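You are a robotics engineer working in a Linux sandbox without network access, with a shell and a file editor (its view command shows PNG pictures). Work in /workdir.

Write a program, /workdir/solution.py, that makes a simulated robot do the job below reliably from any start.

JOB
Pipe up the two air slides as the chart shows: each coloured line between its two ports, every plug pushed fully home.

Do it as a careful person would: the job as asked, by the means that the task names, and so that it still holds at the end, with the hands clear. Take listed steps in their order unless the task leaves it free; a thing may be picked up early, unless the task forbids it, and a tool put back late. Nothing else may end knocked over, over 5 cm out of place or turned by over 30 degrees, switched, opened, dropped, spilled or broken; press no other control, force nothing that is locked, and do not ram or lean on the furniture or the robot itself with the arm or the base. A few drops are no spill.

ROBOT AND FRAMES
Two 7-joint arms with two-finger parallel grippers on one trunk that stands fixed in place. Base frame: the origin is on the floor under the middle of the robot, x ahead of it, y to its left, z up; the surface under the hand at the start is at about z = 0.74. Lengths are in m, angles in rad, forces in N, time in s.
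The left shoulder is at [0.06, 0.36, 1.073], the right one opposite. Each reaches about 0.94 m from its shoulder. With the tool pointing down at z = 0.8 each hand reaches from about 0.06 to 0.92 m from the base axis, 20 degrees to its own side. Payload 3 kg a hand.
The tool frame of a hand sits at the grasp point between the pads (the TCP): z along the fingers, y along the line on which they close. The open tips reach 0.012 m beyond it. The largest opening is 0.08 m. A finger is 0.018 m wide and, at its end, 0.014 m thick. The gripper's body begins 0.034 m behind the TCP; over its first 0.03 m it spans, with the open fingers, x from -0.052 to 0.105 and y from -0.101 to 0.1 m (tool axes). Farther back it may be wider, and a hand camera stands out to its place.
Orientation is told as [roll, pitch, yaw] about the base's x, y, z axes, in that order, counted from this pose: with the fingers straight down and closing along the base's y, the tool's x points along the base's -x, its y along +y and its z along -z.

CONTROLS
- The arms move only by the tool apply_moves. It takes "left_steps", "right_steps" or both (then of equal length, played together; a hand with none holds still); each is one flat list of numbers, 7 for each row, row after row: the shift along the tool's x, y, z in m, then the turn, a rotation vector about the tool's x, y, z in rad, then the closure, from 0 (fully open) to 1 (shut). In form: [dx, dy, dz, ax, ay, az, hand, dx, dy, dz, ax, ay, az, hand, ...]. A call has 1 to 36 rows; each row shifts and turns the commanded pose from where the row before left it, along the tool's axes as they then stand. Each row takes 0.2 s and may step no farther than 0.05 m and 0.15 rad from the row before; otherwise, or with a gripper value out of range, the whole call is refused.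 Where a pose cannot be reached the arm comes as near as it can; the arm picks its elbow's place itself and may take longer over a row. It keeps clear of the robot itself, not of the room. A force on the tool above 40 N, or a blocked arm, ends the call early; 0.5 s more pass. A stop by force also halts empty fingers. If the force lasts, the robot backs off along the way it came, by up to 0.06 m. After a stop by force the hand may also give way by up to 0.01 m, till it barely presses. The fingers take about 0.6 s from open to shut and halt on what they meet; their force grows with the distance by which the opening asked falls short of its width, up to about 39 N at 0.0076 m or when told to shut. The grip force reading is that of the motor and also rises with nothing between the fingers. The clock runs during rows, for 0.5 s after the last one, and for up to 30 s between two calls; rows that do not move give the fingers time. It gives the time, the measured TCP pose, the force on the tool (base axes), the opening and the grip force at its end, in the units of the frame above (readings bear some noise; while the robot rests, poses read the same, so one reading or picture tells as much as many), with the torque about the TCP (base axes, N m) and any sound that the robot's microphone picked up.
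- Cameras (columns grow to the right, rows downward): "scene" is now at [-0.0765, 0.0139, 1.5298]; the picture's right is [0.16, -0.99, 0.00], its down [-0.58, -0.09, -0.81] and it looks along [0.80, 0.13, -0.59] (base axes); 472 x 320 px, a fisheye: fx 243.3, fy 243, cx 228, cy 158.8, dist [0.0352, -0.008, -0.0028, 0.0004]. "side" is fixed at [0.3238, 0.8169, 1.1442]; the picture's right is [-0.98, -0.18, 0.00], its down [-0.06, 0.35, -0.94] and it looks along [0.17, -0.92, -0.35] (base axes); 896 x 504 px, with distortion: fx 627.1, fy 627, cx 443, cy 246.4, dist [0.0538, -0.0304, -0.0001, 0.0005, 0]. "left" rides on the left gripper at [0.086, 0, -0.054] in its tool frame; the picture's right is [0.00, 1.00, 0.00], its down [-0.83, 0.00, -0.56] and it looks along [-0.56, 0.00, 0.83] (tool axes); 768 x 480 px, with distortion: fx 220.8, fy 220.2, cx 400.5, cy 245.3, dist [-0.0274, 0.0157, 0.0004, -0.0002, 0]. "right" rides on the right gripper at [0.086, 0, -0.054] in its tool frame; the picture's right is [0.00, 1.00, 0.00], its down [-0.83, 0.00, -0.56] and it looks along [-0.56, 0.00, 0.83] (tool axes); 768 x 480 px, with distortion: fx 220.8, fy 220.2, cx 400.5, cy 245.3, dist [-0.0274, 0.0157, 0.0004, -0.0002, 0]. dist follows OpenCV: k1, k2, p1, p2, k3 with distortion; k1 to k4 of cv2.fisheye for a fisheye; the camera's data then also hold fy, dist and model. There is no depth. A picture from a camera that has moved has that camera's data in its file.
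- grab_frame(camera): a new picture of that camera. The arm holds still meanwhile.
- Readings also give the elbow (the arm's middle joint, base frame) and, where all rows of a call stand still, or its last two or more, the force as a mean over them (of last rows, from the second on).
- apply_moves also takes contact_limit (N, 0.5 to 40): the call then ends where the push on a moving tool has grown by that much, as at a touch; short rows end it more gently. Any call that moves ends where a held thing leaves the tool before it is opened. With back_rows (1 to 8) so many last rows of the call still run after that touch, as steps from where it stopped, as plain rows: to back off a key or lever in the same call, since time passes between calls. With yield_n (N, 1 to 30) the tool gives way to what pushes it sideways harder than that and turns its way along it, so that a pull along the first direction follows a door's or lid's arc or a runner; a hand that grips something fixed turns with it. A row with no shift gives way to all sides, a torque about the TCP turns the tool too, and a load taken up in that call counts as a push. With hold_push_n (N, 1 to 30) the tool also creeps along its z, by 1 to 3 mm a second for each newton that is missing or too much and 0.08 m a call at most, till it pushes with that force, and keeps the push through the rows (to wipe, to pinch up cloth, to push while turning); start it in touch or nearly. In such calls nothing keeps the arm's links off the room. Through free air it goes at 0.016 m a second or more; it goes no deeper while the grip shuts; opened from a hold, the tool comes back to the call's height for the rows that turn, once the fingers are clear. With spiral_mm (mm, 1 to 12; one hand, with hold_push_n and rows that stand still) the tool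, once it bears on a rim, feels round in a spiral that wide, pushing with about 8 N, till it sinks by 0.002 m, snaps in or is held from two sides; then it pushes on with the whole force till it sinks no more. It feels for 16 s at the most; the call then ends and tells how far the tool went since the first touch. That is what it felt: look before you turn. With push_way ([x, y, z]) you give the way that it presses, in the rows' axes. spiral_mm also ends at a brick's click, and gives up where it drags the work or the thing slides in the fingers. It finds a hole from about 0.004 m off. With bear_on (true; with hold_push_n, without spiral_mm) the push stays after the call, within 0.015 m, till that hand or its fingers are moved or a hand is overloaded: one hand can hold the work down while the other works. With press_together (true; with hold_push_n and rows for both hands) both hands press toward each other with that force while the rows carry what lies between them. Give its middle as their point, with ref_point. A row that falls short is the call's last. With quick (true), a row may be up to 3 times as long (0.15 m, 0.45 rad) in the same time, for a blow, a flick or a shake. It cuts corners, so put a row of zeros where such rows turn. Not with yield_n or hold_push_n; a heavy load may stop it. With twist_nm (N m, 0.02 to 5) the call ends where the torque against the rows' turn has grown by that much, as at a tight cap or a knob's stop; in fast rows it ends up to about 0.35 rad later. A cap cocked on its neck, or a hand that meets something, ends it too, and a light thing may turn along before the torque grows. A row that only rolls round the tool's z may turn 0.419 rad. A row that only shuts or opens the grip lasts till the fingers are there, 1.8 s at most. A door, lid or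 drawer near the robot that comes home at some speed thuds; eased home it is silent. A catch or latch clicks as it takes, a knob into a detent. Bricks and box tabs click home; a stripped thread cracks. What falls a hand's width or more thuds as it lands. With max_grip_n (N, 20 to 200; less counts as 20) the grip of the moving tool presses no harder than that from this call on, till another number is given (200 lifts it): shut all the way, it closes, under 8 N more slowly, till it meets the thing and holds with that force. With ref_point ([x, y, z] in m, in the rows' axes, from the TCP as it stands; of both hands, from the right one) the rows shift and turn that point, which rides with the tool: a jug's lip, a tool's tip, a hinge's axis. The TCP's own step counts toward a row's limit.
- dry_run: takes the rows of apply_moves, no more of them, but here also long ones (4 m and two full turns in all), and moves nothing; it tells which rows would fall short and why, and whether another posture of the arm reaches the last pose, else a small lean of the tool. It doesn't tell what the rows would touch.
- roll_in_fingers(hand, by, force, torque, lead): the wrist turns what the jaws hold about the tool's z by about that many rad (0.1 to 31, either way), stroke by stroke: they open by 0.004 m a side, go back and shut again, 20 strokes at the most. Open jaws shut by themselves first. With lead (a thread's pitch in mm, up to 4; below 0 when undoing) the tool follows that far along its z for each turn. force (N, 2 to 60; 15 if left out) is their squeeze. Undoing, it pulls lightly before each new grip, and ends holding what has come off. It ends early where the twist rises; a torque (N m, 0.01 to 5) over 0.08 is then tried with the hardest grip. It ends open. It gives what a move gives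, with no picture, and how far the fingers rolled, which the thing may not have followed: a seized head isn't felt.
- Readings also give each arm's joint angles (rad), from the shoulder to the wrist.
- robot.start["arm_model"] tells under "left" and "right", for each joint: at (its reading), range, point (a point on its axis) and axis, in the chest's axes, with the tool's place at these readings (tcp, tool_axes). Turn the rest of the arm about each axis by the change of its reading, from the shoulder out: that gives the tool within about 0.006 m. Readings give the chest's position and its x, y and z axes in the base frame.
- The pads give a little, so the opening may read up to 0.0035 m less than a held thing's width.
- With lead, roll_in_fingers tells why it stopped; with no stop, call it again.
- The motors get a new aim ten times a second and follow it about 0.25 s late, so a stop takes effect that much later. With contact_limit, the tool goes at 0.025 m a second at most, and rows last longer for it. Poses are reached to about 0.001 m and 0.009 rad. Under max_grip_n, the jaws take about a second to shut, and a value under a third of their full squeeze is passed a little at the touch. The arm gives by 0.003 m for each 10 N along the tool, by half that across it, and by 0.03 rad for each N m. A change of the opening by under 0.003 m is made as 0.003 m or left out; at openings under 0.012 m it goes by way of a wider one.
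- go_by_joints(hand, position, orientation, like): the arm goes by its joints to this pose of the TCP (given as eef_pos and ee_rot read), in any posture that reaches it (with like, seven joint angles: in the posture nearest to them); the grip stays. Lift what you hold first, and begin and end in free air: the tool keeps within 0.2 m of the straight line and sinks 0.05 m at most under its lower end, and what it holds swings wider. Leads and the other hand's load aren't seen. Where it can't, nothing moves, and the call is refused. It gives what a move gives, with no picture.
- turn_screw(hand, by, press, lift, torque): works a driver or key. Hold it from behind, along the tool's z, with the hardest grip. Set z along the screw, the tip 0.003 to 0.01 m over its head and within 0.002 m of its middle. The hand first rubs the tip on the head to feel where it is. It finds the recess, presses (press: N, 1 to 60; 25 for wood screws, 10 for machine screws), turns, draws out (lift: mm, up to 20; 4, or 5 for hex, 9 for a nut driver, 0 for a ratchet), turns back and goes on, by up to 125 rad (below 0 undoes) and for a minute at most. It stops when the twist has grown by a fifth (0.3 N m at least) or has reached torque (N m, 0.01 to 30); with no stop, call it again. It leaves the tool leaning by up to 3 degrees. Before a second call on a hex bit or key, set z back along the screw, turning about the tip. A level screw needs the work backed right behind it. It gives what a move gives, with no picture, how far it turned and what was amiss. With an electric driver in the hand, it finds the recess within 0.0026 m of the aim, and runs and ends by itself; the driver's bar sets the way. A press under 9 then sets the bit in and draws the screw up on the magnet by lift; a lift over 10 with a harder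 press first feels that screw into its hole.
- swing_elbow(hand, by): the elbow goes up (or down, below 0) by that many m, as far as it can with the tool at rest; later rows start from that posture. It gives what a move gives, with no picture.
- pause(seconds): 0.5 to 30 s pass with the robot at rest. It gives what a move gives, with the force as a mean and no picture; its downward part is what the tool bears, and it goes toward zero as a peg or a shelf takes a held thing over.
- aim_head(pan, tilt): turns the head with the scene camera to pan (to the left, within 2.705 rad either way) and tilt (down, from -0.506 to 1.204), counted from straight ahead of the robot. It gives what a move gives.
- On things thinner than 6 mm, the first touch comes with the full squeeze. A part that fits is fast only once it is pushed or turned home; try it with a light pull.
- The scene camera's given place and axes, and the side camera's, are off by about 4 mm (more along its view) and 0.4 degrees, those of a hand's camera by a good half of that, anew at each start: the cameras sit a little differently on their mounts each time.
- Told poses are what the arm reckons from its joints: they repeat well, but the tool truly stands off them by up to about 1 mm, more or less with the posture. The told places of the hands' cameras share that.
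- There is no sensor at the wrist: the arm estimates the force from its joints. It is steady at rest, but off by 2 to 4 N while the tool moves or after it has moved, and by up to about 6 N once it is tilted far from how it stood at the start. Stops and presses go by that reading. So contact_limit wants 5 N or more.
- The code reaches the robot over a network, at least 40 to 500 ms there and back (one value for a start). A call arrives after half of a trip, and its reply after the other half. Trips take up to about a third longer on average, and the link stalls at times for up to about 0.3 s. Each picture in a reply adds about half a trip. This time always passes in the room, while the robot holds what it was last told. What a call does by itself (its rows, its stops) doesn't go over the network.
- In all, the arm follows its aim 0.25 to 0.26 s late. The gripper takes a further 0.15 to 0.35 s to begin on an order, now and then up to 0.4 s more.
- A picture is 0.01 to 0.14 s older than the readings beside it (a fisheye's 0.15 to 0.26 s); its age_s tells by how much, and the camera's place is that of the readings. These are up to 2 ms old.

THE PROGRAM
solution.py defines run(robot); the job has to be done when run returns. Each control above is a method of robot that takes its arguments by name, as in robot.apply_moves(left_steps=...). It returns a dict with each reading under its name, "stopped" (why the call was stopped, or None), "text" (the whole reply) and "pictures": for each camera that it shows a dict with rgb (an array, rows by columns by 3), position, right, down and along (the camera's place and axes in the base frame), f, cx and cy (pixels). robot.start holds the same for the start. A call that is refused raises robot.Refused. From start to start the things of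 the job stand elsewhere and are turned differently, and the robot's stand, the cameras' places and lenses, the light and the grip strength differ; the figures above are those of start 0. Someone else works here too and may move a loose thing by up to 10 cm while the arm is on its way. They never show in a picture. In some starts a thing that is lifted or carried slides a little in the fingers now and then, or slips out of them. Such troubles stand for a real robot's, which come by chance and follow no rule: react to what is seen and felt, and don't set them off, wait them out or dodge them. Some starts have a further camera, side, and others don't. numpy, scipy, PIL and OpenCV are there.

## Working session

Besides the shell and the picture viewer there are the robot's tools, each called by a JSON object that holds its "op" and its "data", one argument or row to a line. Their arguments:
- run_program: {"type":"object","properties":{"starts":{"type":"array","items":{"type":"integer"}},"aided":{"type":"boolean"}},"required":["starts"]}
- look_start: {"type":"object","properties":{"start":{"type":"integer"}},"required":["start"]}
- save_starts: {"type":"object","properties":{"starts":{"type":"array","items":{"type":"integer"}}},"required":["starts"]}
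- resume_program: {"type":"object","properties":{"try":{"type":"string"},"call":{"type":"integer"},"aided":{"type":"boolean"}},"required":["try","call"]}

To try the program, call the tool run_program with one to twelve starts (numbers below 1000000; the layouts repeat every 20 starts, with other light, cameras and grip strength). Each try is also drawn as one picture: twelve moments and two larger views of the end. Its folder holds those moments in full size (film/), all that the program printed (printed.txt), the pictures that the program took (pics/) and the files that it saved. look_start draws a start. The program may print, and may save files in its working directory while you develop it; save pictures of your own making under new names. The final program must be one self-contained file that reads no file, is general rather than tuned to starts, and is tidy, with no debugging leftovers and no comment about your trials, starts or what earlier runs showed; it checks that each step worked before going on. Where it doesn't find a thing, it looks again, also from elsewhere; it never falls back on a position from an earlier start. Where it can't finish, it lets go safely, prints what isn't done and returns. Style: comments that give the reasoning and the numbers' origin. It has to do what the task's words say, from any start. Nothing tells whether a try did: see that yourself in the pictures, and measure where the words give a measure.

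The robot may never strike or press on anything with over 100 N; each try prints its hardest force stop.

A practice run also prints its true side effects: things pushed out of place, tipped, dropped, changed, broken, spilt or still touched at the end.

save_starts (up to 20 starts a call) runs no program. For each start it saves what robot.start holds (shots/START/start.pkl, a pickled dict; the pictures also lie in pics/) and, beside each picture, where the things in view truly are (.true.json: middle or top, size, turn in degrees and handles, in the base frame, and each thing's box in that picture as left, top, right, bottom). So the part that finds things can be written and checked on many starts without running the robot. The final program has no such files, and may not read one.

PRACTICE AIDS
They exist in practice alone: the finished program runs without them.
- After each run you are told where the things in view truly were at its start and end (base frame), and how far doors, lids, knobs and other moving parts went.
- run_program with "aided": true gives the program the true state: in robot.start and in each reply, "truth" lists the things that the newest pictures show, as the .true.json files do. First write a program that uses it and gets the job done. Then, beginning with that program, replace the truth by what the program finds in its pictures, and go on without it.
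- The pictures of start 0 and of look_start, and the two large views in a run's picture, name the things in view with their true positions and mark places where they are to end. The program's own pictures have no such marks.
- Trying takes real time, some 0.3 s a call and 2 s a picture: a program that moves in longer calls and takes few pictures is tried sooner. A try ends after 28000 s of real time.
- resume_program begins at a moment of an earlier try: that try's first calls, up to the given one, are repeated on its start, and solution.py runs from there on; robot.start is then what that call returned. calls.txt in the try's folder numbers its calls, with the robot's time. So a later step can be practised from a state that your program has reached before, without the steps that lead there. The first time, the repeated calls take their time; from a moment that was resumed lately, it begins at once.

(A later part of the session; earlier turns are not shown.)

```bash
cd /workdir/dev; cat parts/6_plugs.py
```

```text
# ======================================================================================
# Plugs and tubes
# ======================================================================================
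class Prism:
    """A prism or cut pyramid along x, whose outline can be scored against a picture."""

    def __init__(self, sides, ends, radii, rear_only):
        angles = np.arange(sides) * 2 * np.pi / sides
        self.corners = np.array([(x, radius * np.cos(angle), radius * np.sin(angle))
                                 for x, radius in zip(ends, radii) for angle in angles])
        k = np.arange(sides)
        after, before = (k + 1) % sides, (k - 1) % sides
        walls = np.cross(self.corners[after] - self.corners[k], self.corners[k + sides] - self.corners[k])
        self.normals = np.vstack([walls, (-1, 0, 0), (1, 0, 0)])
        self.offsets = np.sum(self.normals * self.corners[[*k, 0, sides]], axis=1)
        if rear_only:
            self.offsets[:sides] = np.inf
        self.edges = np.r_[np.c_[k, k + sides], np.c_[k, after], np.c_[k + sides, after + sides]]
        self.edge_faces = np.r_[np.c_[k, before], np.c_[k, 0 * k + sides], np.c_[k, 0 * k + sides + 1]]

    def score(self, view, likeness, positions, axes, reach, sharp):
        """For each pose, by how much the likeness drops across the outline (at best 1).

        With sharp, plain contrast counts too: unlike the likeness, it peaks right on an edge.
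        """
        eyes = np.einsum("nij,ni->nj", axes, view.position - positions)
        facing = (eyes @ self.normals.T > self.offsets)[:, self.edge_faces]
        outline = facing[..., 0] != facing[..., 1]
        poses, edges = np.nonzero(facing.any(axis=2) if sharp else outline)
        corners = view.project(positions[:, None] + self.corners @ axes.transpose(0, 2, 1))
        start, end = corners[poses, self.edges[edges, 0]], corners[poses, self.edges[edges, 1]]
        length = np.linalg.norm(end - start, axis=1) + 1e-9
        out = (end - start)[:, ::-1] * (1, -1) / length[:, None]
        out *= reach * np.sign(np.sum(out * (start - corners.mean(axis=1)[poses]), axis=1))[:, None]
        spots = start + np.array([0.2, 0.5, 0.8])[:, None, None] * (end - start)
        probes = np.array([spots - out, spots + out])
        inner, outer = sample(likeness, probes)
        drop = (inner - outer) * outline[poses, edges]
        if sharp:
            inner, outer = sample(view.tones, probes)
            drop = 0.3 * drop + np.tanh(np.linalg.norm(inner - outer, axis=-1) / 0.25)
        return (np.bincount(poses, drop.mean(axis=0) * length, len(positions))
                / (np.bincount(poses, outline[poses, edges] * length, len(positions)) + 1e-9))


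WHOLE_PLUG, REAR_FACES = ((Prism(6, (-BODY_HALF, BODY_HALF), (BODY_RADIUS, BODY_RADIUS), rear_only),
                           Prism(10, (FERRULE_END, -BODY_HALF), FERRULE_RADII, rear_only))
                          for rear_only in (False, True))


class Plug:
    def __init__(self, colour, position, axes, quality=0.0):
        self.colour, self.position, self.axes, self.quality = colour, position, axes, quality
        self.yaw = float(np.arctan2(axes[1, 0], axes[0, 0]))
        self.tube = self.along(FERRULE_END)[None, :2]     # seen from above, from the ferrule on

    def along(self, distance):
        return self.position + np.multiply.outer(distance, self.axes[:, 0])

    def beside(self, places):
        """(x, y) places as distances ahead of the plug's middle and to its left."""
        return (places - self.position[:2]) @ turn("z", self.yaw)[:2, :2]


def apart(plug, other):
    return np.linalg.norm(plug.position - other.position)


def plug_score(views, colour, positions, axes, reach, sharp=False, model=WHOLE_PLUG):
    """How well each pose explains the views; reach is the probes' distance from an edge."""
    (body, ferrule), total = model, 0.0
    for view in views:
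        depth = (positions[0] - view.position) @ view.axes[:, 2]
        pixels = max(1.0, reach * view.lens[0, 0] / depth)
        total += body.score(view, view.maps[colour], positions, axes, pixels, sharp)
        total += 0.5 * ferrule.score(view, view.maps["yellow"], positions, axes, pixels, sharp)
    return total / len(views)


def fit_plug(views, guess, spread, model=WHOLE_PLUG, rough=True):
    """Refine a plug's pose by a shrinking random search.

    spread is how far the guess may be off: along, then about the plug's x, y and z.
    """
    random = np.random.default_rng(0)

    def poses(changes):
        changes = changes * spread
        return (guess.position + changes[:, :3] @ guess.axes.T,
                guess.axes @ Rotation.from_euler("xyz", changes[:, 3:]).as_matrix())

    middle, scatter = np.zeros(6), np.eye(6)
    for reach in (0.003, 0.0025, 0.002, 0.0015, 0.0011, 0.001) * rough + (0.0005,) * 7:
        changes = random.multivariate_normal(middle, scatter, 300 if reach > 0.002 else 120)
        scores = plug_score(views, guess.colour, *poses(changes), reach, reach <= 0.001, model)
        best = changes[np.argsort(0.003 * np.sum(changes ** 2, axis=1) - scores)[:18]]
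        scatter = 0.25 * scatter + 0.75 * (best - middle).T @ (best - middle) / len(best)
        middle = best.mean(axis=0)
    positions, axes = poses(middle[None])
    quality = plug_score(views, guess.colour, positions, axes, 0.002, False, model)[0]
    return Plug(guess.colour, positions[0], axes[0], quality)


def fit_held(view, guess):
    """Refine the pose of a plug in the fingers, which the camera sees almost from behind.

    The top face glares and has the collar behind it, so only the rear faces are used: the
    body's gives the place, and the ferrule's offset from it gives the pitch.
    """
    plug = fit_plug([view], guess, (0.002, 0.0005, 0.002, 0.1, 0.05, 0.02), REAR_FACES)
    flat = guess.axes @ turn("x", Rotation.from_matrix(guess.axes.T @ plug.axes).as_euler("xyz")[0])
    pitches = np.arange(-0.5, 0.51, 0.01)
    axes = Rotation.from_rotvec(np.outer(pitches, guess.axes[:, 1])).as_matrix() @ flat
    positions = plug.along(-BODY_HALF) + BODY_HALF * axes[:, :, 0]
    scores = plug_score([view], guess.colour, positions, axes, 0.0005, True, REAR_FACES)
    best = np.argmax(scores - 0.2 * np.abs(pitches))
    return fit_plug([view], Plug(guess.colour, positions[best], axes[best]),
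                    (0.0015, 0.0003, 0.0004, 0.05, 0.02, 0.015), REAR_FACES, rough=False)


class Scene:
    """What a few overlapping views show of the lines in front of the rail."""

    CELL = 0.002

    def __init__(self, views):
        self.views = views
        eyes = np.array([view.position for view in views])
        self.corner = np.array([eyes[:, 0].min() - 0.16, eyes[:, 1].min() - 0.2])
        self.trusted = eyes[:, 1].min() - 0.1, eyes[:, 1].max() + 0.1
        self.grid = np.stack(np.meshgrid(np.arange(self.corner[0], -0.003, self.CELL),
                                         np.arange(self.corner[1], eyes[:, 1].max() + 0.2, self.CELL),
                                         indexing="ij"), -1)
        # A point in space belongs to a line if every view that shows it has that colour there.
        levels = np.arange(-0.006, 0.06, 0.004)
        slices = [self._slice(level) for level in levels]
        self.shown = np.sum(slices[3][0], axis=0) >= 2
        self.solid, self.height = {}, {}
        for colour in COLOURS:
            stack = np.array([np.where(shown, maps[colour], 1).min(axis=0) * (shown.sum(axis=0) >= 2)
                              for shown, maps in slices])
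            weights = ramp(stack, 0.4, 1.0) + 1e-9
            self.solid[colour] = stack.max(axis=0)
            self.height[colour] = np.tensordot(levels, weights, 1) / weights.sum(axis=0)

    def _slice(self, level):
        """Per view, which cells at that height it shows, and their likeness to each colour."""
        points = np.dstack([self.grid, np.full(self.grid.shape[:2], level)])
        shown, maps = [], {colour: [] for colour in COLOURS}
        for view in self.views:
            pixels = view.project(points)
            offset = points - view.position
            shown.append((sample(view.unhidden, pixels) > 0.9) & (np.abs(offset[..., 1]) < 0.3))
            for colour in COLOURS:
                maps[colour].append(sample(view.maps[colour], pixels) * shown[-1])
            # Black cannot be told from the blocks' dark feet, only from the bench.
            maps["black"][-1] *= view.position[0] - offset[..., 0] * view.position[2] / offset[..., 2] < 0
        return np.array(shown), {colour: np.array(stack) for colour, stack in maps.items()}

    def covers(self, place):
        """Whether the views look down steeply enough on a place to tell things apart."""
        return self.trusted[0] < place[1] < self.trusted[1] and place[0] > self.corner[0] + 0.03

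    def best_views(self, place):
        """The two or three views that show a place best."""
        def badness(view):
            around = place + 0.015 * np.array([(1, 1, 0), (1, -1, 0), (-1, 1, 0), (-1, -1, 0)])
            return np.linalg.norm((view.position - place)[:2]) + 1 - sample(view.unhidden, view.project(around)).mean()
        views = sorted(self.views, key=badness)
        return views[:2] + [view for view in views[2:3] if badness(view) < 0.15]

    def at(self, image, places):
        """Values of a top view at (x, y) places."""
        return sample(image.astype(np.float32), ((places - self.corner) / self.CELL)[..., ::-1])

    def loose_plugs(self, colour, count, seated):
        """Up to count plugs of that colour, other than those seated at the given places."""
        disc = cv2.getStructuringElement(cv2.MORPH_ELLIPSE, (9, 9)).astype(np.float32)
        levels = (AXIS_HEIGHT, 0.022, 0.036)      # a plug may hang on other lines
        fills = []
        for level in levels:
            shown, maps = self._slice(level)
            mean = maps[colour].sum(axis=0) / np.maximum(shown.sum(axis=0), 2)
            fills.append(cv2.filter2D(mean, -1, disc / disc.sum()))
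        fills = np.array(fills)
        fill = fills.max(axis=0)
        # A tube fills a third of a disc as wide as a plug.
        peaks = np.argwhere((fill == ndimage.maximum_filter(fill, 9)) & (fill > 0.42))
        plugs, tried = [], []
        for row, column in sorted(peaks, key=lambda peak: -fill[tuple(peak)]):
            level = levels[np.argmax(fills[:, row, column] > fill[row, column] - 0.05)]
            spot = np.array([*self.grid[row, column], level])
            if (len(tried) >= count + 3 or not self.covers(spot)
                    or any(np.linalg.norm(spot - other) < 0.017 for other in tried + seated)):
                continue
            tried.append(spot)
            plug = self._fit_at(colour, spot)
            others = seated + [other.position for other in plugs]
            if plug.quality > 0.5 and all(np.linalg.norm(plug.position - other) > 0.015 for other in others):
                plugs.append(plug)
            if sum(plug.quality > 0.9 for plug in plugs) >= count:
                break
        plugs = sorted(plugs, key=lambda plug: -plug.quality)[:count]
        for plug in plugs:
            if plug.position[2] < AXIS_HEIGHT + 0.004:    # on the bench, which tells it more exactly
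                plug.position[2] = AXIS_HEIGHT
            plug.tube = self.follow_tube(plug)
        return plugs

    def _fit_at(self, colour, spot):
        views = self.best_views(spot)
        yaws, shifts = np.meshgrid(np.arange(0, 2 * np.pi, np.pi / 12), (-0.008, -0.004, 0, 0.004, 0.008))
        axes = Rotation.from_euler("z", yaws.reshape(-1, 1)).as_matrix()
        positions = spot + shifts.reshape(-1, 1) * axes[:, :, 0]
        scores = plug_score(views, colour, positions, axes, 0.003)
        # The tube leaves at the back; the stem in front is bare metal.
        for distance, weight in ((FERRULE_END - 0.005, 0.15), (STEM_END + 0.003, -0.15)):
            scores += weight * self.at(self.solid[colour], (positions + distance * axes[:, :, 0])[:, :2])
        best = np.argmax(scores)
        lying = spot[2] == AXIS_HEIGHT
        spread = (0.003, 0.002, 0.002, 0.15, 0.1, 0.15) if lying else (0.004, 0.003, 0.008, 0.3, 0.4, 0.2)
        return fit_plug(views, Plug(colour, positions[best], axes[best]), spread)

    def follow_tube(self, plug):
        """The tube's course seen from above, for a good half of its length (a beam search)."""
        ridge = cv2.GaussianBlur(self.solid[plug.colour].astype(np.float32), (0, 0), 0.8)
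        bends = np.linspace(-0.45, 0.45, 11)
        paths = plug.along(FERRULE_END)[None, None, :2]
        headings, costs = np.array([plug.yaw + np.pi]), np.zeros(1)
        for _ in range(int(0.23 / TUBE_STEP)):
            turned = headings[:, None] + bends
            places = paths[:, -1:] + TUBE_STEP * np.stack([np.cos(turned), np.sin(turned)], -1)
            totals = costs[:, None] + 1.5 * bends ** 2 - self.at(ridge, places)
            keep = np.unravel_index(np.argsort(totals, axis=None)[:200], totals.shape)
            paths = np.concatenate([paths[keep[0]], places[keep][:, None]], axis=1)
            headings, costs = turned[keep], totals[keep]
        backed = np.flatnonzero(self.at(ridge, paths[0]) > 0.3)
        return paths[0][:min(backed.max(initial=0), int(TUBE_LENGTH / 2 / TUBE_STEP)) + 1]

    def others(self, plug):
        """Points on all the lines, without one plug and its half of the tube."""
        along, across = np.moveaxis(plug.beside(self.grid), -1, 0)
        own = (np.abs(across) < BODY_RADIUS + 0.005) & (np.abs(along) < STEM_END + 0.003)
        own |= cKDTree(plug.tube).query(self.grid, distance_upper_bound=0.01)[0] < 0.009
        points = []
        for colour in COLOURS:
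            cells = (self.solid[colour] > 0.55) & (self.grid[..., 0] < -0.01)
            if colour == plug.colour:
                cells &= ~own
            # Specks are ferrules, stems and shadows; a piece of tube is longer.
            labels, _ = ndimage.label(ndimage.binary_dilation(cells), np.ones((3, 3)))
            for label, box in enumerate(ndimage.find_objects(labels), 1):
                if max(labels[box].shape) * self.CELL < 0.022:
                    cells[box] &= labels[box] != label
            points.append(np.c_[self.grid[cells], self.height[colour][cells]])
        return np.vstack(points)
```

```bash
cd /workdir/dev; cat parts/7_plan.py
```

```text
# ======================================================================================
# How to take a plug
# ======================================================================================
# The fingers come down at aside to the left of position and stand off it by the two gaps.
Grip = namedtuple("Grip", "risk position axes gaps aside")
GRIP_BEHIND = 0.002      # of the body's middle, so that the fingers stop short of the collar
# The underside of the gripper's body and of the hand camera, in the tool frame.
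HAND = np.array([*itertools.product(np.linspace(-0.052, 0.052, 14), np.linspace(-0.101, 0.101, 21), [-0.034]),
                 *itertools.product(np.linspace(0.06, 0.1, 5), np.linspace(-0.025, 0.025, 5), [-0.044])])
FINGER = np.array([(x, out * (FINGER_THICKNESS + 0.25 * max(-z, 0)), z)
                   for x in (-FINGER_HALF_WIDTH, FINGER_HALF_WIDTH) for out in (0, 1)
                   for z in np.linspace(-0.034, FINGER_REACH, 7)])


def hand_has_room(position, axes, gaps, home):
    """Whether the gripper clears the blocks and the plugs that are home."""
    points = np.vstack([HAND, FINGER + (0, gaps[0], 0), (FINGER + (0, gaps[1], 0)) * (1, -1, 1)])
    x, y, z = (position + points @ axes.T).T
    # The collars, the blocks' faces and the solenoids rise in three steps; 2 mm are spared.
    top = np.select([x > 0.015, x > 0.0075, x > -0.002], [0.13, 0.083, 0.058], -1.0)
    top[np.abs(y) > PORTS[0, 1] + 0.05] = -1.0
    for port in home:
        over = (x > HOME[port, 0] + FERRULE_END) & (np.abs(y - HOME[port, 1]) < BODY_RADIUS + 0.002)
        radius = np.where(x > HOME[port, 0] - BODY_HALF, AXIS_HEIGHT, FERRULE_RADII[1])
        top = np.where(over, np.maximum(top, PORT_HEIGHT + radius), top)
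    return bool((z > top).all())


def over_bench(lean):
    """Height of the TCP when the fingers touch the bench."""
    return FINGER_REACH * np.cos(lean) + FINGER_HALF_WIDTH * abs(np.sin(lean))


def grip_point(plug):
    """Where the TCP takes a plug: as low as it can with 2 mm to spare under the fingers."""
    position = plug.along(-GRIP_BEHIND)
    position[2] = max(over_bench(LEAN) + 0.002, position[2] + 0.006)
    return position


def plan_grip(position, axes, half_width, others, aside=0.0):
    """The gaps with which the fingers least land on other lines or take them in."""
    x, y, z = ((others - position) @ axes).T
    # Slack tubes that hang higher than a plug are met where the fingers come down, and are
    # then only brushed aside.
    y = y - aside * ((others[:, 2] > position[2] + 0.011) & (others[:, 0] < -0.045))
    weight = ramp(np.abs(x), 0.015, 0.009) * ramp(z, 0.018, 0.013) / 20   # a crossing has 20 points
    thickness = FINGER_THICKNESS + 0.25 * np.maximum(-z, 0)
    spare = np.arange(0.002, 0.02, 0.001)
    risk, gaps = 0.0, []
    for out in (y, -y):
        beyond = out - half_width - spare[:, None]
        under = ramp(beyond, -0.003, 0) * ramp(beyond - thickness, 0.003, 0)
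        between = (out > 0) * ramp(beyond, 0, -0.003)
        risks = (under + between) @ weight + ramp(spare, 0.004, 0.001) + 5 * np.abs(spare - 0.008)
        risk += risks.min()
        gaps.append(half_width + spare[np.argmin(risks)])
    return Grip(risk, position, axes, gaps, aside)


def body_grips(plug, others):
    """Ways to take a plug by its body; the closing fingers turn it by up to 0.4 rad."""
    for off, aside in itertools.product(np.arange(-0.4, 0.41, 0.1), (0.0, -0.03, 0.03, -0.05, 0.05)):
        half_width = BODY_RADIUS * np.cos(off) + (BODY_HALF + GRIP_BEHIND) * abs(np.sin(off))
        grip = plan_grip(grip_point(plug), tool_axes(LEAN, plug.yaw + off), half_width, others, aside)
        yield grip._replace(risk=grip.risk + 1.5 * off ** 2 + 6 * abs(aside))


def tube_grips(plug, heights, others):
    """Ways to pinch a plug's tube, best near the plug, with the hand upright."""
    for index in range(2, min(len(plug.tube) - 1, 20)):
        dx, dy = plug.tube[index - 1] - plug.tube[index + 1]
        position = np.array([*plug.tube[index], max(heights[index], over_bench(0) + 0.001)])
        for off in (0.0, -0.4, 0.4):
            yaw = (np.arctan2(dy, dx) + off + np.pi / 2) % np.pi - np.pi / 2
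            grip = plan_grip(position, tool_axes(0.0, yaw), 0.003 + 0.01 * abs(off), others)
            yield grip._replace(risk=grip.risk + 0.5 * abs(off) + 4 * index * TUBE_STEP)


# ======================================================================================
# Which plug next
# ======================================================================================
def drape(plug, mate, mate_is_home):
    """How a line comes to lie when one plug is held: both plugs, each with half the tube.

    The tube is springy, so it is taken as a Bezier curve of the right length.  A loose mate
    keeps its place, as far as the tube lets it, and turns with the curve.
    """
    start, end = plug.along(FERRULE_END)[:2], mate.along(FERRULE_END if mate_is_home else 0.0)[:2]
    length = TUBE_LENGTH - (0.0 if mate_is_home else FERRULE_END)
    if not mate_is_home:
        end = start + (end - start) * min(1, 0.85 * length / (np.linalg.norm(end - start) + 1e-9))
    t = np.linspace(0, 1, 40)[:, None]
    for bow in np.arange(0.04, 0.3, 0.01):
        first = start - bow * plug.axes[:2, 0]
        second = end - bow * mate.axes[:2, 0] if mate_is_home else 0.75 * first + 0.25 * end
        course = (1 - t) ** 3 * start + 3 * t * (1 - t) * ((1 - t) * first + t * second) + t ** 3 * end
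        if np.linalg.norm(np.diff(course, axis=0), axis=1).sum() > length:
            break
    plug = Plug(plug.colour, plug.position, plug.axes)
    mate = Plug(mate.colour, mate.position if mate_is_home else np.r_[end, AXIS_HEIGHT],
                turn("z", np.arctan2(*(end - second)[::-1])))
    plug.tube, mate.tube = course[:20], course[:19:-1]
    return plug, mate


def hindrance(plug, other):
    """How much another plug and its half of a tube are in the way of taking a plug."""
    def nearness(places, scale):
        gaps = np.maximum(np.abs(plug.beside(places)) - 0.015, 0)
        return np.exp(-np.sum(gaps ** 2, axis=1).min() / scale ** 2)

    # A tube that lies on the bench is seen exactly, and the fingers can step round it.
    lying = other.quality > 0 and other.position[2] < PORT_HEIGHT / 2
    body = other.along(np.linspace(STEM_END, FERRULE_END, 6))[:, :2]
    if lying:
        return 0.6 * max(nearness(other.tube, 0.012), nearness(body, 0.02))
    return nearness(other.tube, 0.02) + nearness(body, 0.025)


def awkwardness(plug):
    """What it costs that a plug is turned far from the ports' way, or is too near the blocks."""
    yaw = np.sign(plug.yaw) * max(0, abs(plug.yaw) - 0.3)
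    cramped = not hand_has_room(grip_point(plug), tool_axes(LEAN, yaw), (0.015, 0.015), ())
    return 0.3 * min(plug.yaw ** 2, 4) + 0.8 * cramped


def next_port(ends, home, put_off):
    """The port to serve first so that all the loose plugs are least hindered in their turn.

    ends gives each port its plug, loose or home; put_off gives ports a cost for going first.
    """
    mates = {a: b for a, b in itertools.permutations(ends, 2) if ends[a].colour == ends[b].colour}

    def seated(port):
        return Plug(ends[port].colour, HOME[port], np.eye(3))

    @lru_cache(None)
    def foreseen(port, moved, mate_moved):
        mate = mates[port]
        if moved:
            return drape(seated(port), seated(mate) if mate_moved else ends[mate], mate_moved or mate in home)[0]
        return drape(seated(mate), ends[port], port in home)[1] if mate_moved else ends[port]

    @lru_cache(None)
    def cost(port, turned, other, moved, mate_moved):
        plug = foreseen(port, False, turned)
        if other == port:
            return awkwardness(plug)
        # A finished line that spans most of its length is pulled out by a hand that works there.
        low, high = sorted(PORTS[[other, mates[other]], 1])
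        finished = (moved or other in home) and (mate_moved or mates[other] in home)
        taut = finished and high - low > 0.75 * TUBE_LENGTH and low < PORTS[port, 1] < high
        return hindrance(plug, foreseen(other, moved, mate_moved)) + 0.4 * taut

    def total(port, done):
        return rest(done | {port}) + sum(
            cost(port, mates[port] in done, other, other in done, mates[other] in done) for other in ends)

    @lru_cache(None)
    def rest(done):
        return min((total(port, done) for port in waiting - done), default=0.0)

    waiting = frozenset(ends) - frozenset(home)
    note_plan(total, rest, waiting)
    return min(waiting, key=lambda port: total(port, frozenset()) + put_off[port])


def free_spot(ends, port, home, hold):
    """Where to take the point at which a line is held, and the turn, for its plug to lie free."""
    plug = ends[port]
    mate = next(other for other in ends if other != port and ends[other].colour == plug.colour)
    lead = plug.position[:2] - hold
    length = np.linalg.norm(lead)
    heading = np.arctan2(lead[1], lead[0]) if length > 0.02 else plug.yaw
    options = []
    for x, y in itertools.product(np.arange(-0.28, -0.08, 0.02), hold[1] + np.arange(-0.2, 0.21, 0.02)):
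        back = hold - (x, y)
        way, yaw = np.linalg.norm(back), 0.0
        if length > 0.055:      # on so much tube the plug no longer turns with the hand but trails
            trail = np.arctan2(back[1], back[0])
            yaw = trail + 2 * np.arctan(np.tan((heading - trail) / 2) * np.exp(-way / length))
        axes = turn("z", yaw)
        laid = Plug(plug.colour, (x, y, AXIS_HEIGHT) + length * axes[:, 0], axes)
        span = np.linalg.norm((x, y) - ends[mate].position[:2]) + length
        if mate in home:        # let go, it swings halfway to where its tube wants it
            laid = Plug(plug.colour, laid.position, turn("z", (laid.yaw + drape(ends[mate], laid, False)[1].yaw) / 2))
        cost = (sum(hindrance(laid, ends[other]) for other in ends if other != port) + awkwardness(laid)
                + way + abs(laid.position[1] - PORTS[port, 1]) + 60 * (laid.position[0] + 0.12) ** 2
                + 5 * ramp(span, 0.75 * TUBE_LENGTH, TUBE_LENGTH) + 2 * (length > 0.055 and back @ lead < 0))
        options.append((cost, x, y, (yaw - heading + np.pi) % (2 * np.pi) - np.pi))
    note('spot', hold, round(length, 3), np.array(min(options)))
    return min(options)[1:]
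```

```bash
cd /workdir/dev; cat parts/9_run.py; cat hook.py
```

```text
# ======================================================================================
# The job
# ======================================================================================
class Job:
    def __init__(self, robot):
        self.arms = [Arm(robot, name) for name in SIDES]
        self.arm = None                                   # the one at work; the other is parked
        self.chart = None
        self.loose = {colour: [] for colour in COLOURS}   # plugs as last seen
        self.home = {}                                    # port: its plug
        self.tried = Counter()                            # by (port, kind of grip)
        self.random = np.random.default_rng(0)

    # --- Getting to know the bench -----------------------------------------------------
    def find_ports(self):
        for x, y, z in ((0.48, 0.19, 0.26), (0.38, 0.17, 0.24), (0.56, 0.17, 0.26), (0.42, 0.3, 0.3)):
            rail = find_rail([arm.look_from((x, y * arm.side, z), tool_axes(0.15)) for arm in self.arms])
            if rail:
                for arm in self.arms:
                    arm.rail = np.r_[rail[0], BENCH_Z, rail[1]]
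                return
        raise Failure("the row of ports was not found")

    def use(self, arm):
        if arm is not self.arm:
            self.arms[1 - self.arms.index(arm)].park()
            self.arm = arm
        if arm.twisted:
            arm.park()

    def calibrate(self, arm):
        self.use(arm)
        above = [arm.look_down(-0.13, arm.side * y) for y in (0.32, 0.22, 0.12, 0.02)]
        close = [arm.look_from((x, arm.side * y, z), tool_axes(lean)) for x, y, z, lean in (
            (-0.11, 0.0, 0.09, 0.2), (-0.045, 0.04, 0.06, LEAN), (-0.045, 0.16, 0.06, LEAN),
            (-0.045, 0.265, 0.06, LEAN))]
        pads = find_pads(above)
        adjust(arm, close, 0.015, pads)
        agree = adjust(arm, above + close, 0.006, pads)
        note('cal', arm.name, len(pads), agree, arm.rail, arm.mount)
        if agree < 8:
            raise Failure("the ports could not be measured")
        self.take_in(Scene(above))

    def study_chart(self):
        for position, lean in (((0.0, 0.0, 0.30), 0.5), ((0.03, 0.0, 0.27), 0.5), ((-0.03, 0.03, 0.27), 0.6),
                               ((0.03, -0.03, 0.32), 0.35), ((-0.06, 0.0, 0.24), 0.6)):
            self.arm.shift((0, 0, max(0, 0.22 - self.arm.pose()[0][2])))
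            self.chart = read_chart(self.arm.look_from(position, tool_axes(lean)))
            note('chart', self.chart)
            if self.chart:
                return
        raise Failure("the chart could not be read")

    def wanted(self, colour):
        return 2 - sum(plug.colour == colour for plug in self.home.values())

    def take_in(self, scene):
        """Bring what is known of the lines up to date where a scene shows them."""
        for colour in COLOURS:
            if self.wanted(colour):
                seated = [plug.position for plug in self.home.values() if plug.colour == colour]
                seen = scene.loose_plugs(colour, self.wanted(colour), seated)
                unseen = list(self.loose[colour])
                for new in seen:
                    old = min(unseen, key=lambda plug: apart(plug, new), default=None)
                    if old and (apart(old, new) < 0.03 or scene.covers(old.position) and len(seen) > 1):
                        unseen.remove(old)
                unseen.sort(key=lambda plug: (scene.covers(plug.position),
                                              -min((apart(plug, new) for new in seen), default=0)))
                self.loose[colour] = (seen + unseen)[:self.wanted(colour)]
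        for plug in self.home.values():
            if scene.covers(plug.position):
                plug.tube = scene.follow_tube(plug)
        note_scene(self, scene)

    def search(self):
        """Look over the whole bench until every loose plug is known."""
        for x in (-0.13, -0.22, -0.07):
            for arm in sorted(self.arms, key=lambda arm: arm is not self.arm):
                if all(len(self.loose[colour]) == self.wanted(colour) for colour in COLOURS):
                    return
                note('search', x, {c: len(v) for c, v in self.loose.items()})
                self.use(arm)
                self.take_in(Scene([arm.look_down(x, arm.side * y) for y in (-0.02, 0.1, 0.22, 0.34, 0.44)]))

    def ends(self):
        """Each port's plug, for the lines of which both are known; loose ones do not cross."""
        ends = {}
        for colour in COLOURS:
            if len(self.loose[colour]) == self.wanted(colour):
                loose = sorted(self.loose[colour], key=lambda plug: plug.position[1])
                for port in range(len(PORTS)):
                    if self.chart[port] == colour:
                        ends[port] = self.home.get(port) or loose.pop()
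        return ends

    def arm_for(self, plug, port):
        """The arm that has less far to reach; the other one if that has failed to get there."""
        def stretch(arm):
            to_plug = arm.stretch(grip_point(plug), tool_axes(LEAN, plug.yaw))
            return max(to_plug, arm.stretch(HOME[port], tool_axes(LEAN))) + (to_plug > WRIST_REACH)
        return sorted(self.arms, key=stretch)[self.tried[port, "reach"] % 2]

    def inspect(self, plug):
        x, y = min(plug.position[0], -0.06), plug.position[1]
        scene = Scene([self.arm.look_down(x + dx, y + dy) for dx, dy in ((0, 0.05), (0, -0.05), (-0.06, 0))])
        self.take_in(scene)
        if plug in self.loose[plug.colour]:               # not seen again where it was
            self.loose[plug.colour].remove(plug)
        return scene

    def check_ports(self):
        """Look at every plug that was pushed home, and strike off those that no longer are."""
        for arm in sorted(self.arms, key=lambda arm: arm is not self.arm):
            arm.heard_pop = False
            ports = [port for port in self.home if PORTS[port, 1] * arm.side > 0]
            if ports:
                self.use(arm)
                views = [arm.look_down(-0.06, arm.side * y) for y in (-0.02, 0.09, 0.2, 0.31)]
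            for port in ports:
                near = sorted(views, key=lambda view: abs(view.position[1] - PORTS[port, 1]))[:2]
                plug = fit_plug(near, self.home[port], np.array([0.002, 0.001, 0.001, 0.15, 0.02, 0.02]))
                note_fit('check%d' % port, near[0], plug, self.home[port])
                # A plug that has not snapped in stands out by 4 mm.
                if plug.quality < 0.35 or plug.position[0] < HOME[port, 0] - 0.003:
                    note('FAIL check', port)
                    del self.home[port]

    # --- One plug ----------------------------------------------------------------------
    def choose_grip(self, scene, plug, port):
        """The least risky grip within reach, and whether it is on the body."""
        others = scene.others(plug)
        others = others[np.linalg.norm(others - plug.position, axis=1) < 0.22]
        heights = scene.at(scene.height[plug.colour], plug.tube)
        # By its tube a plug is only drawn out, to be taken later.  What has failed counts against
        # its kind, and some chance keeps the very same grip from being tried again.
        kinds = (("body", 0.0, body_grips(plug, others)), ("tube", 0.9, tube_grips(plug, heights, others)))
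        options = [(grip.risk + extra + self.tried[port, kind] * self.random.uniform(0.3, 0.6), kind, grip)
                   for kind, extra, grips in kinds for grip in grips
                   if all(hand_has_room(grip.position + shift * grip.axes[:, 1], grip.axes, grip.gaps, self.home)
                          for shift in {0.0, grip.aside / 2, grip.aside})]
        options.sort(key=lambda option: option[0])
        out_of_reach = []
        for risk, kind, grip in options:
            if any(np.abs(grip.axes - axes).max() < 0.08 for axes in out_of_reach):
                continue
            if self.arm.reaches((grip.position, grip.axes)):
                note('PORT', port, self.arm.name, plug.colour, plug.position, round(plug.yaw, 2), 'q', round(plug.quality, 2), kind, round(risk, 2), np.array(grip.gaps), grip.aside, 'yaw', round(np.arctan2(-grip.axes[0, 1], grip.axes[1, 1]), 2), len(out_of_reach))
                return kind, grip._replace(risk=risk)
            out_of_reach.append(grip.axes)
        self.tried[port, "reach"] += 1
        raise Failure("no grip is within reach")

    def take(self, plug, kind, grip):
        """Bring the fingers down and shut them."""
        arm, axes = self.arm, grip.axes
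        goal = grip.position + axes[:, 1] * (grip.gaps[0] - grip.gaps[1]) / 2
        hover = goal - 0.021 * axes[:, 2]                 # the finger tips just clear a plug
        entry = hover + grip.aside * axes[:, 1]
        if not (arm.move((entry - 0.075 * axes[:, 2], axes), opening=sum(grip.gaps))
                and arm.move((entry - 0.02 * axes[:, 2], axes), step=0.02)
                and arm.move((entry, axes), (hover, axes), step=0.005, contact_limit=10)):
            raise Failure("something is in the way over the plug")
        if kind == "body":
            view = arm.look()
            there = fit_plug([view], plug, np.array([0.001, 0.0015, 0.001, 0.05, 0.03, 0.05]))
            note_fit('hover', view, there, plug)
            if there.quality < 0.35 or abs(plug.beside(there.position[:2])[1]) > 0.004:
                raise Failure("the plug has been moved")
        # The bench is hard, so the last millimetres go in short rows.
        if not (arm.move((goal - 0.005 * axes[:, 2], axes), step=0.004, contact_limit=7)
                and arm.move((goal, axes), step=0.001, contact_limit=7)):
            note('touch', arm.pose()[0] - goal)
            arm.shift(-0.0015 * axes[:, 2])
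        if arm.pose()[0][2] > goal[2] + 0.006:
            raise Failure("the fingers met something on their way down")
        if abs(grip.gaps[0] - grip.gaps[1]) > 0.002:
            arm.shift(grip.position - goal, contact_limit=10)
        if not arm.stay(2, opening=0.0):                  # the tips caught on the bench
            arm.shift(-0.001 * axes[:, 2])
            arm.stay(4)
        note('grip', arm.opening, arm.reply[arm.name + '_grip_force'], arm.pose()[0] - grip.position, arm.force)
        if arm.opening < 0.001 and kind == "body":
            raise Failure("the fingers shut on nothing")

    def holds_plug(self):
        # The body is 16 mm across the flats and 18.5 across the corners; the pads give by 1 mm.
        return 0.013 < self.arm.opening < 0.0188

    def in_tool(self, plug):
        position, axes = self.arm.pose()
        return Plug(plug.colour, (plug.position - position) @ axes, axes.T @ plug.axes, plug.quality)

    def in_rail(self, held):
        position, axes = self.arm.pose()
        return Plug(held.colour, position + axes @ held.position, axes @ held.axes)

    def measure(self, held):
        """The plug's pose in the tool frame, as the hand camera shows it now."""
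        view, guess = self.arm.look(), self.in_rail(held)
        plug = fit_held(view, guess)
        note_fit('held', view, plug, guess)
        return self.in_tool(plug)

    def insert(self, held, port):
        """Carry the held plug to its port and push it home; False if it will not go in."""
        arm = self.arm

        def short_of_home(gap, lift=0.0):
            # The hand levels a plug that has tipped in the fingers, as far as it has room to.
            lean = np.clip(LEAN - np.arcsin((tool_axes(LEAN) @ held.axes)[2, 0]), LEAN - 0.02, LEAN + 0.2)
            axes = tool_axes(lean)
            return HOME[port] + (STEM_END - gap, 0, lift) - axes @ held.along(STEM_END), axes

        # 24 mm over the ports the plug passes over those that are home.
        if not arm.move(short_of_home(0.03, 0.024), step=0.02):
            return False
        for attempt in range(3):
            # Two pictures with different backgrounds; unless both show that the plug has slid,
            # the pose that the bench gave it is the more exact.
            seen = []
            for pose in (short_of_home(0.03, 0.018), short_of_home(0.022)):
                if not (arm.move(pose, pose, step=0.02) and self.holds_plug()):
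                    return False
                seen.append(self.measure(held))
            slides = [np.linalg.norm((arm.pose()[1] @ (plug.along(STEM_END) - held.along(STEM_END))) * (0.4, 1, 1))
                      for plug in seen]
            if min(slides) > 0.002 or attempt:
                held = seen[np.argmin(slides)]
                note('slid', np.array(slides))
            if not arm.move(short_of_home(0.018), contact_limit=10):
                continue
            # The plugs snap in at about 15 N; 26 N covers the stiffest push fit.
            arm.stay(5, hold_push_n=26, spiral_mm=3, push_way=arm.pose()[1][0].tolist())
            note('push', arm.heard('snap'), arm.pose()[0] - short_of_home(0)[0], arm.force, arm.opening, arm.reply['time'])
            arm.aim = arm.told_pose()
            if arm.heard("snap"):
                # The arm's give makes a pull of about 5 N out of 2 mm.
                depth = arm.pose()[0][0]
                arm.shift((-0.002, 0, 0))
                if not arm.heard("pop") and arm.pose()[0][0] > depth - 0.0015:
                    arm.shift((0.002, 0, 0))
                    return True
            note('NOSNAP', port, self.measure(held) and '')
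            arm.shift((-0.02, 0, 0), step=0.005)
        return False

    def lay_down(self, plug, port, hold_height):
        """Take what is held to where the plug lies free and points at the ports."""
        arm = self.arm
        position, axes = arm.pose()
        x, y, swing = free_spot({**self.ends(), port: plug}, port, self.home, position[:2])
        goal = next((goal for goal in (turn("z", swing * part) @ axes for part in (1.0, 0.5))
                     if arm.reaches(((x, y, hold_height), goal))), axes)
        # A plug goes over the other lines; a tube is kept low, to draw its plug from under them.
        height = 0.085 if arm.opening > 0.01 else hold_height + 0.012
        arm.move(((*position[:2], height), axes), step=0.015)
        arm.move(((x, y, height), goal), step=0.005, contact_limit=9)
        arm.move(((*arm.pose()[0][:2], hold_height + 0.003), arm.pose()[1]), step=0.004, contact_limit=7)

    def let_go(self):
        arm = self.arm
        arm.stay(2, opening=min(arm.opening + 0.012, MAX_OPENING) if arm.closure == 1 else None)
        position, axes = arm.pose()
        arm.shift(max(0.11 - position[2], 0) * axes[:, 2] / axes[2, 2], step=0.02)

    def serve(self, plug, port, kind, grip):
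        """Take a plug, and seat it if the hold is good enough; else lay it down better."""
        arm = self.arm
        self.tried[port, kind] += 1
        self.take(plug, kind, grip)
        if kind == "tube":
            self.lay_down(plug, port, over_bench(0))
            self.tried[port, "body"] = 0
            return
        if self.holds_plug():                             # the fingers have centred it and turned it
            held = self.in_tool(Plug(plug.colour, plug.position, arm.pose()[1] @ tool_axes(LEAN).T))
            held.position[1] = 0.0
        else:
            held = self.in_tool(plug)
        arm.shift(-0.065 * grip.axes[:, 2], step=0.015)
        if self.holds_plug() and self.insert(held, port):
            mate = next(other for other in self.ends().values() if other.colour == plug.colour and other is not plug)
            self.home[port], draped = drape(Plug(plug.colour, HOME[port], np.eye(3)), mate,
                                            mate in self.home.values())
            mate.tube = draped.tube
            self.loose[plug.colour] = [draped] if mate in self.loose[plug.colour] else []
        elif arm.opening > 0.002:
            note('FAIL relay', arm.opening, arm.reply['stopped'])
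            self.lay_down(self.in_rail(held), port, over_bench(LEAN))
        else:
            raise Failure("the plug slipped out of the fingers")

    # --- All of them -------------------------------------------------------------------
    def pipe_up(self):
        put_off = Counter()
        for _ in range(32):
            if any(arm.heard_pop for arm in self.arms) or len(self.home) == len(PORTS):
                self.check_ports()
            self.search()
            ends = self.ends()
            if all(port in self.home for port in ends):
                return
            port = next_port(ends, self.home, {
                port: put_off[port] + 0.15 * sum(self.tried[port, kind] for kind in ("body", "tube", "reach"))
                + 0.03 * (self.arm_for(plug, port) is not self.arm) for port, plug in ends.items()})
            self.use(self.arm_for(ends[port], port))
            scene = self.inspect(ends[port])
            plug = self.ends().get(port)
            if plug is None or not plug.quality or apart(plug, ends[port]) > 0.05:
                note('moved', port)
                continue
            try:
                kind, grip = self.choose_grip(scene, plug, port)
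                if grip.risk > 0.6 and port not in put_off:       # perhaps another had better go first
                    put_off[port] = min(grip.risk, 1.0) / 2
                    continue
                put_off.clear()
                self.serve(plug, port, kind, grip)
            except Failure as failure:
                note('FAIL', port, failure)
                print(f"{PORT_NAMES[port]}: {failure}; trying again.")
            self.let_go()


def run(robot):
    job = Job(robot)
    try:
        job.find_ports()
        for arm in job.arms:
            job.calibrate(arm)
        job.study_chart()
        job.pipe_up()
    except (Failure, robot.Refused) as failure:
        print("Stopped:", failure)
    if job.arm:
        job.let_go()
        job.arm.park()
    missing = [name for port, name in enumerate(PORT_NAMES) if port not in job.home]
    print("Not piped: " + ", ".join(missing) if missing else "All ten plugs are home.")


# ---- development logging ----
import pickle as _pk, time as _tm
_run = run
class _Log:
    def __init__(s, r):
        s._r = r; s.start = r.start; s.Refused = r.Refused
        s.log = [('start', {}, s._strip(r.start))]
    def _strip(s, rep):
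        d = dict(rep); d['pictures'] = {c: {k: v for k, v in p.items() if k != 'rgb'} for c, p in rep.get('pictures', {}).items()}
        return d
    def __getattr__(s, n):
        f = getattr(s._r, n)
        def g(**kw):
            rep = f(**kw); s.log.append((n, kw, s._strip(rep))); return rep
        return g
_L = None; _N = []; _E = []
def note(*a):
    _N.append(f'[{len(_L.log)-1 if _L else 0}] ' + ' '.join(str(x) for x in a).replace('np.float64', ''))
    if _L is None: print(_N[-1])
def _p(p): return dict(colour=p.colour, position=p.position.copy(), axes=p.axes.copy(), quality=p.quality, tube=p.tube.copy())
def _a(a): return dict(name=a.name, rail=a.rail.copy(), mount=a.mount.copy(), bias=a.bias.copy())
def note_scene(job, scene):
    if _L: _E.append(dict(kind='scene', call=len(_L.log) - 1, n=len(scene.views), arm=_a(scene.views[0].arm), loose=[_p(p) for v in job.loose.values() for p in v], home={k: _p(p) for k, p in job.home.items()}))
def note_plan(total, rest, waiting):
    done = frozenset(); out = []
    while waiting - done:
        p = min(waiting - done, key=lambda q: total(q, done)); out.append('%d:%.1f' % (p, total(p, done) - rest(done | {p}))); done |= {p}
    note('plan %.2f' % rest(frozenset()), ' '.join(out))
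def note_fit(kind, view, plug, guess):
    if _L is None: return
    _E.append(dict(kind=kind, call=len(_L.log) - 1, arm=_a(view.arm), plug=_p(plug), guess=_p(guess)))
    t = _L.log[-1][2].get('truth'); err = ''
    if t:
        t = t['things'] if isinstance(t, dict) else t
        c = view.arm.to_base(plug.along(0.002), np.eye(3))[0]; t = [x for x in t if x['name'] == plug.colour + ' plug']
        if t: err = 'true_err %s' % (min((c - x['centre'] for x in t), key=np.linalg.norm) * 1000).round(1)
    note(' ', kind, 'q %.2f' % plug.quality, 'd', ((plug.position - guess.position) @ guess.axes * 1000).round(1), Rotation.from_matrix(guess.axes.T @ plug.axes).as_euler('xyz').round(2), 'tip', ((plug.along(STEM_END) - guess.along(STEM_END)) * 1000).round(1), err)
def run(robot):
    global _L
    _L = _Log(robot); np.set_printoptions(suppress=True, precision=4, linewidth=200); _N.clear(); _E.clear()
    try: _run(_L)
    finally:
        _pk.dump(_L.log, open('log.pkl', 'wb')); _pk.dump(_E, open('events.pkl', 'wb')); open('notes.txt', 'w').write('\n'.join(_N) + '\n')
        print('cpu', round(_tm.process_time()), 'fails', sum('FAIL' in n for n in _N))
```

```bash
cd /workdir/dev; cat rs.py; cat off.py; cat t15.py; cat seq.py; cat t14.py
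```

```text
"""run summary: python3 rs.py 007"""
import sys,glob,pickle,numpy as np,re
np.set_printoptions(suppress=True,precision=3,linewidth=200)
for d in sorted(glob.glob(f'/workdir/runs/{sys.argv[1]}*')):
    log=pickle.load(open(d+'/log.pkl','rb')); print('==',d.split('/')[-1]); out=[]
    for i,(n,kw,rep) in enumerate(log):
        s=rep.get('stopped')
        if s and 'hold_push_n' not in kw and 'contact_limit' not in kw:
            h='left' if 'left_steps' in kw else 'right'
            out.append((i,'STOP '+s[11:75]+f" {rep[h+'_eef_pos']} {rep[h+'_ee_rot']}"))
        h=[l for l in rep.get('text','').split('\n') if 'heard' in l and l!='heard: snap']
        if h: out.append((i,' '.join(h)))
    for l in open(d+'/notes.txt'):
        if re.search(sys.argv[2] if len(sys.argv)>2 else 'FAIL|PORT|moved|search',l): out.append((int(l[1:l.index(']')]),l[l.index(']')+2:].rstrip()[:150].replace('array','')))
    for i,s in sorted(out,key=lambda x:x[0]): print(i,s)
"""offline loader: rebuild Views from a run's log.pkl + pics"""
import sol, pickle, glob, json, cv2, numpy as np
from sol import *
np.set_printoptions(suppress=True,precision=4,linewidth=200)
def save(f,im): cv2.imwrite(f,np.ascontiguousarray(im[...,::-1]) if im.ndim==3 else im)
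def zoom(im,f): return cv2.resize(im,None,fx=f,fy=f,interpolation=cv2.INTER_CUBIC)
class Fake:
    def __init__(s,start): s.start=start
def load(run):
    d=glob.glob(f'/workdir/runs/{run}')[0]; log=pickle.load(open(d+'/log.pkl','rb'))
    files=sorted([f for f in glob.glob(d+'/pics/*.png') if not f.split('/')[-1].startswith('000_')],key=lambda f:int(f.split('/')[-1].split('_')[0]))
    arms={n:Arm(Fake(log[0][2]),n) for n in SIDES}; views=[]; last=log[0][2]; k=0
    for i,(n,kw,rep) in enumerate(log):
        if 'left_eef_pos' in rep: last=rep
        if n=='grab_frame':
            c=kw['camera']; f=files[k]; k+=1
            if c not in arms: continue
            p=dict(rep['pictures'][c]); p['rgb']=cv2.imread(f)[...,::-1].copy(); arms[c].reply=last
            v=View(arms[c],p); v.call=i; v.truth=rep.get('truth'); v.file=f; views.append(v)
    return arms,views,log
def truth(layout):
    T={}
    for c in ['scene','left','right','side']:
        for t in json.load(open(f'/workdir/shots/{layout%20}/pics/000_{c}.true.json'))['things']: T[(t['name'],tuple(t['centre']))]=t
    return list(T.values())
RGB={'yellow':(230,190,0),'red':(230,0,0),'green':(0,170,0),'blue':(0,60,255),'black':(0,0,0)}
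def draw_scene(sc,plugs,f=3,thr=0.55):
    im=np.full(sc.grid.shape[:2]+(3,),255,np.uint8); im[~sc.shown]=225
    for c in ['black','yellow','red','green','blue']:
        m=sc.solid[c]>thr; im[m]=RGB[c]; lo=m&(sc.height[c]<0.009); im[lo]=(np.array(RGB[c])*0.45+140)
    im=cv2.resize(im,None,fx=f,fy=f,interpolation=cv2.INTER_NEAREST)
    px=lambda p: (((np.array(p)[...,:2]-sc.corner)/sc.CELL+0.5)*f)[...,::-1].astype(np.int32)
    for p in plugs:
        cv2.polylines(im,[px(p.tube)],False,(255,0,255),1); cv2.arrowedLine(im,tuple(px(p.position).tolist()),tuple(px(p.along(0.03)).tolist()),(255,0,255),1)
    return im[::-1,::-1].copy()
def draw_plug(v,p,f=4,half=40):
    c=v.project(p.position).astype(int); o=c-half
    im=cv2.getRectSubPix((255*np.clip(v.balanced*0.8,0,1)**0.7).astype(np.uint8),(2*half+1,2*half+1),tuple(map(float,c))); im=zoom(im,f)
    for pr in sol.WHOLE_PLUG:
        q=((v.project(p.position+pr.corners@p.axes.T)-o+0.5)*f-0.5).round().astype(int)
        fac=((v.position-p.position)@p.axes@pr.normals.T>pr.offsets)[pr.edge_faces].any(1)
        for a,b in pr.edges[fac]: cv2.line(im,tuple(q[a].tolist()),tuple(q[b].tolist()),(0,255,255),1)
    return im[::-1,::-1]
def tile(ims,n):
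    h=max(i.shape[0] for i in ims); w=max(i.shape[1] for i in ims); ims=[np.pad(i,((0,h-i.shape[0]),(0,w-i.shape[1]),(0,0))) for i in ims]
    ims+=[ims[0]*0]*(-len(ims)%n); return np.vstack([np.hstack(ims[i:i+n]) for i in range(0,len(ims),n)])
class Run:
    def __init__(s,run):
        s.d=d=glob.glob(f'/workdir/runs/{run}')[0]; s.log=pickle.load(open(d+'/log.pkl','rb')); s.ev=pickle.load(open(d+'/events.pkl','rb'))
        files=sorted([f for f in glob.glob(d+'/pics/*.png') if not f.split('/')[-1].startswith('000_')],key=lambda f:int(f.split('/')[-1].split('_')[0]))
        s.calls=[i for i,l in enumerate(s.log) if l[0]=='grab_frame']; s.files=dict(zip(s.calls,files[-len(s.calls):]))
    def view(s,call,arm=None):
        c=s.log[call][1]['camera']
        if arm is None: arm=min([e for e in s.ev if e['arm']['name']==c],key=lambda e:abs(e['call']-call))['arm']
        a=Arm(Fake(s.log[0][2]),c); a.rail,a.mount,a.bias=arm['rail'],arm['mount'],arm['bias']
        a.reply=next(l[2] for l in s.log[call::-1] if 'left_eef_pos' in l[2])
        p=dict(s.log[call][2]['pictures'][c]); p['rgb']=cv2.imread(s.files[call])[...,::-1].copy()
        v=View(a,p); v.call=call; v.truth=s.log[call][2].get('truth'); return v
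    def scene(s,call):
        e=[e for e in s.ev if e['kind']=='scene' and e['call']<=call][-1]
        k=e.get('calls') or [c for c in s.calls if c<=e['call']][-8 if e['n']==4 else -e['n']:][:e['n']]
        return Scene([s.view(c,e['arm']) for c in k]),e
def P(d):
    p=Plug(d['colour'],d['position'],d['axes'],d['quality']); p.tube=d['tube']; return p
def ortho(v,y0,z=0.02,w=0.5,x0=0.03,h=0.3,res=0.001):
    X,Y=np.mgrid[0:int(h/res),0:int(w/res)]*res; pts=np.dstack([x0-X,y0+w/2-Y,0*X+z])
    return (255*np.clip(sample(v.balanced,v.project(pts))*0.8,0,1)**0.7).astype(np.uint8)
def label(im,t):
    im=np.ascontiguousarray(im); cv2.putText(im,str(t),(3,14),0,0.5,(255,0,255),1,cv2.LINE_AA); return im
from off import *
import sys
r=Run('008_start0'); sc,e=r.scene(int(sys.argv[1])); ims=[]
for t in truth(0):
    if t['name'].endswith('plug'):
        pos,ax=sc.views[0].arm.to_rail(np.array(t['centre']),turn('z',np.radians(t['yaw']+90))); c=t['name'].split()[0]
        if pos[1]>0:
            pos=pos-0.002*ax[:,0]; pos[2]=AXIS_HEIGHT; p=sc._fit_at(c,pos); v=min(sc.views,key=lambda v:abs(v.position[1]-pos[1]))
            print(c,pos,p.position,p.quality,plug_score(sc.views,c,pos[None],ax[None],0.002)); ims.append(draw_plug(v,p,4,30))
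save('a.png',tile(ims,5))
from off import *
import sys
r=Run(sys.argv[1]); a,b=int(sys.argv[2]),int(sys.argv[3]); ims=[]
for e in r.ev:
    if e['kind']=='scene' and a<=e['call']<=b and e['n']<=3:
        v=r.view(e['call']); ims.append(label(ortho(v,v.position[1],res=0.0013),f"{e['call']} y={v.position[1]:.2f}"))
save('a.png',tile(ims,4))
from off import *
import time
CH='yellow red red yellow green black blue blue black green'.split()
class FR(Fake):
    Refused=KeyError
    def dry_run(s,**k): return {'text':'every row is in reach'}
def job_at(r,call):
    sc,e=r.scene(call); j=Job(FR(r.log[0][2])); j.chart=CH
    for d in e['loose']: j.loose[d['colour']].append(P(d))
    j.home={k:P(d) for k,d in e['home'].items()}
    for a in j.arms: a.rail=e['arm']['rail']
    j.arm=j.arms[e['arm']['name']=='right']
    return j,sc
if __name__=='__main__':
  for st in (0,4,5,14):
    r=Run(f'007_start{st}'); j,sc=job_at(r,40); t=time.time(); next_port(j.ends(),j.home,Counter()); print(round(time.time()-t,2))
  r=Run('007_start0')
  for call,port in ((302,5),(397,8),(422,5),(229,4)):
    j,sc=job_at(r,call); p=j.ends()[port]; t=time.time(); k,g=j.choose_grip(sc,p,port); j.tried[port,'body']=3; k,g=j.choose_grip(sc,p,port); t1=time.time(); free_spot(j.ends(),port,j.home,g.position[:2]); print(g.position,round(t1-t,2),round(time.time()-t1,2))
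```

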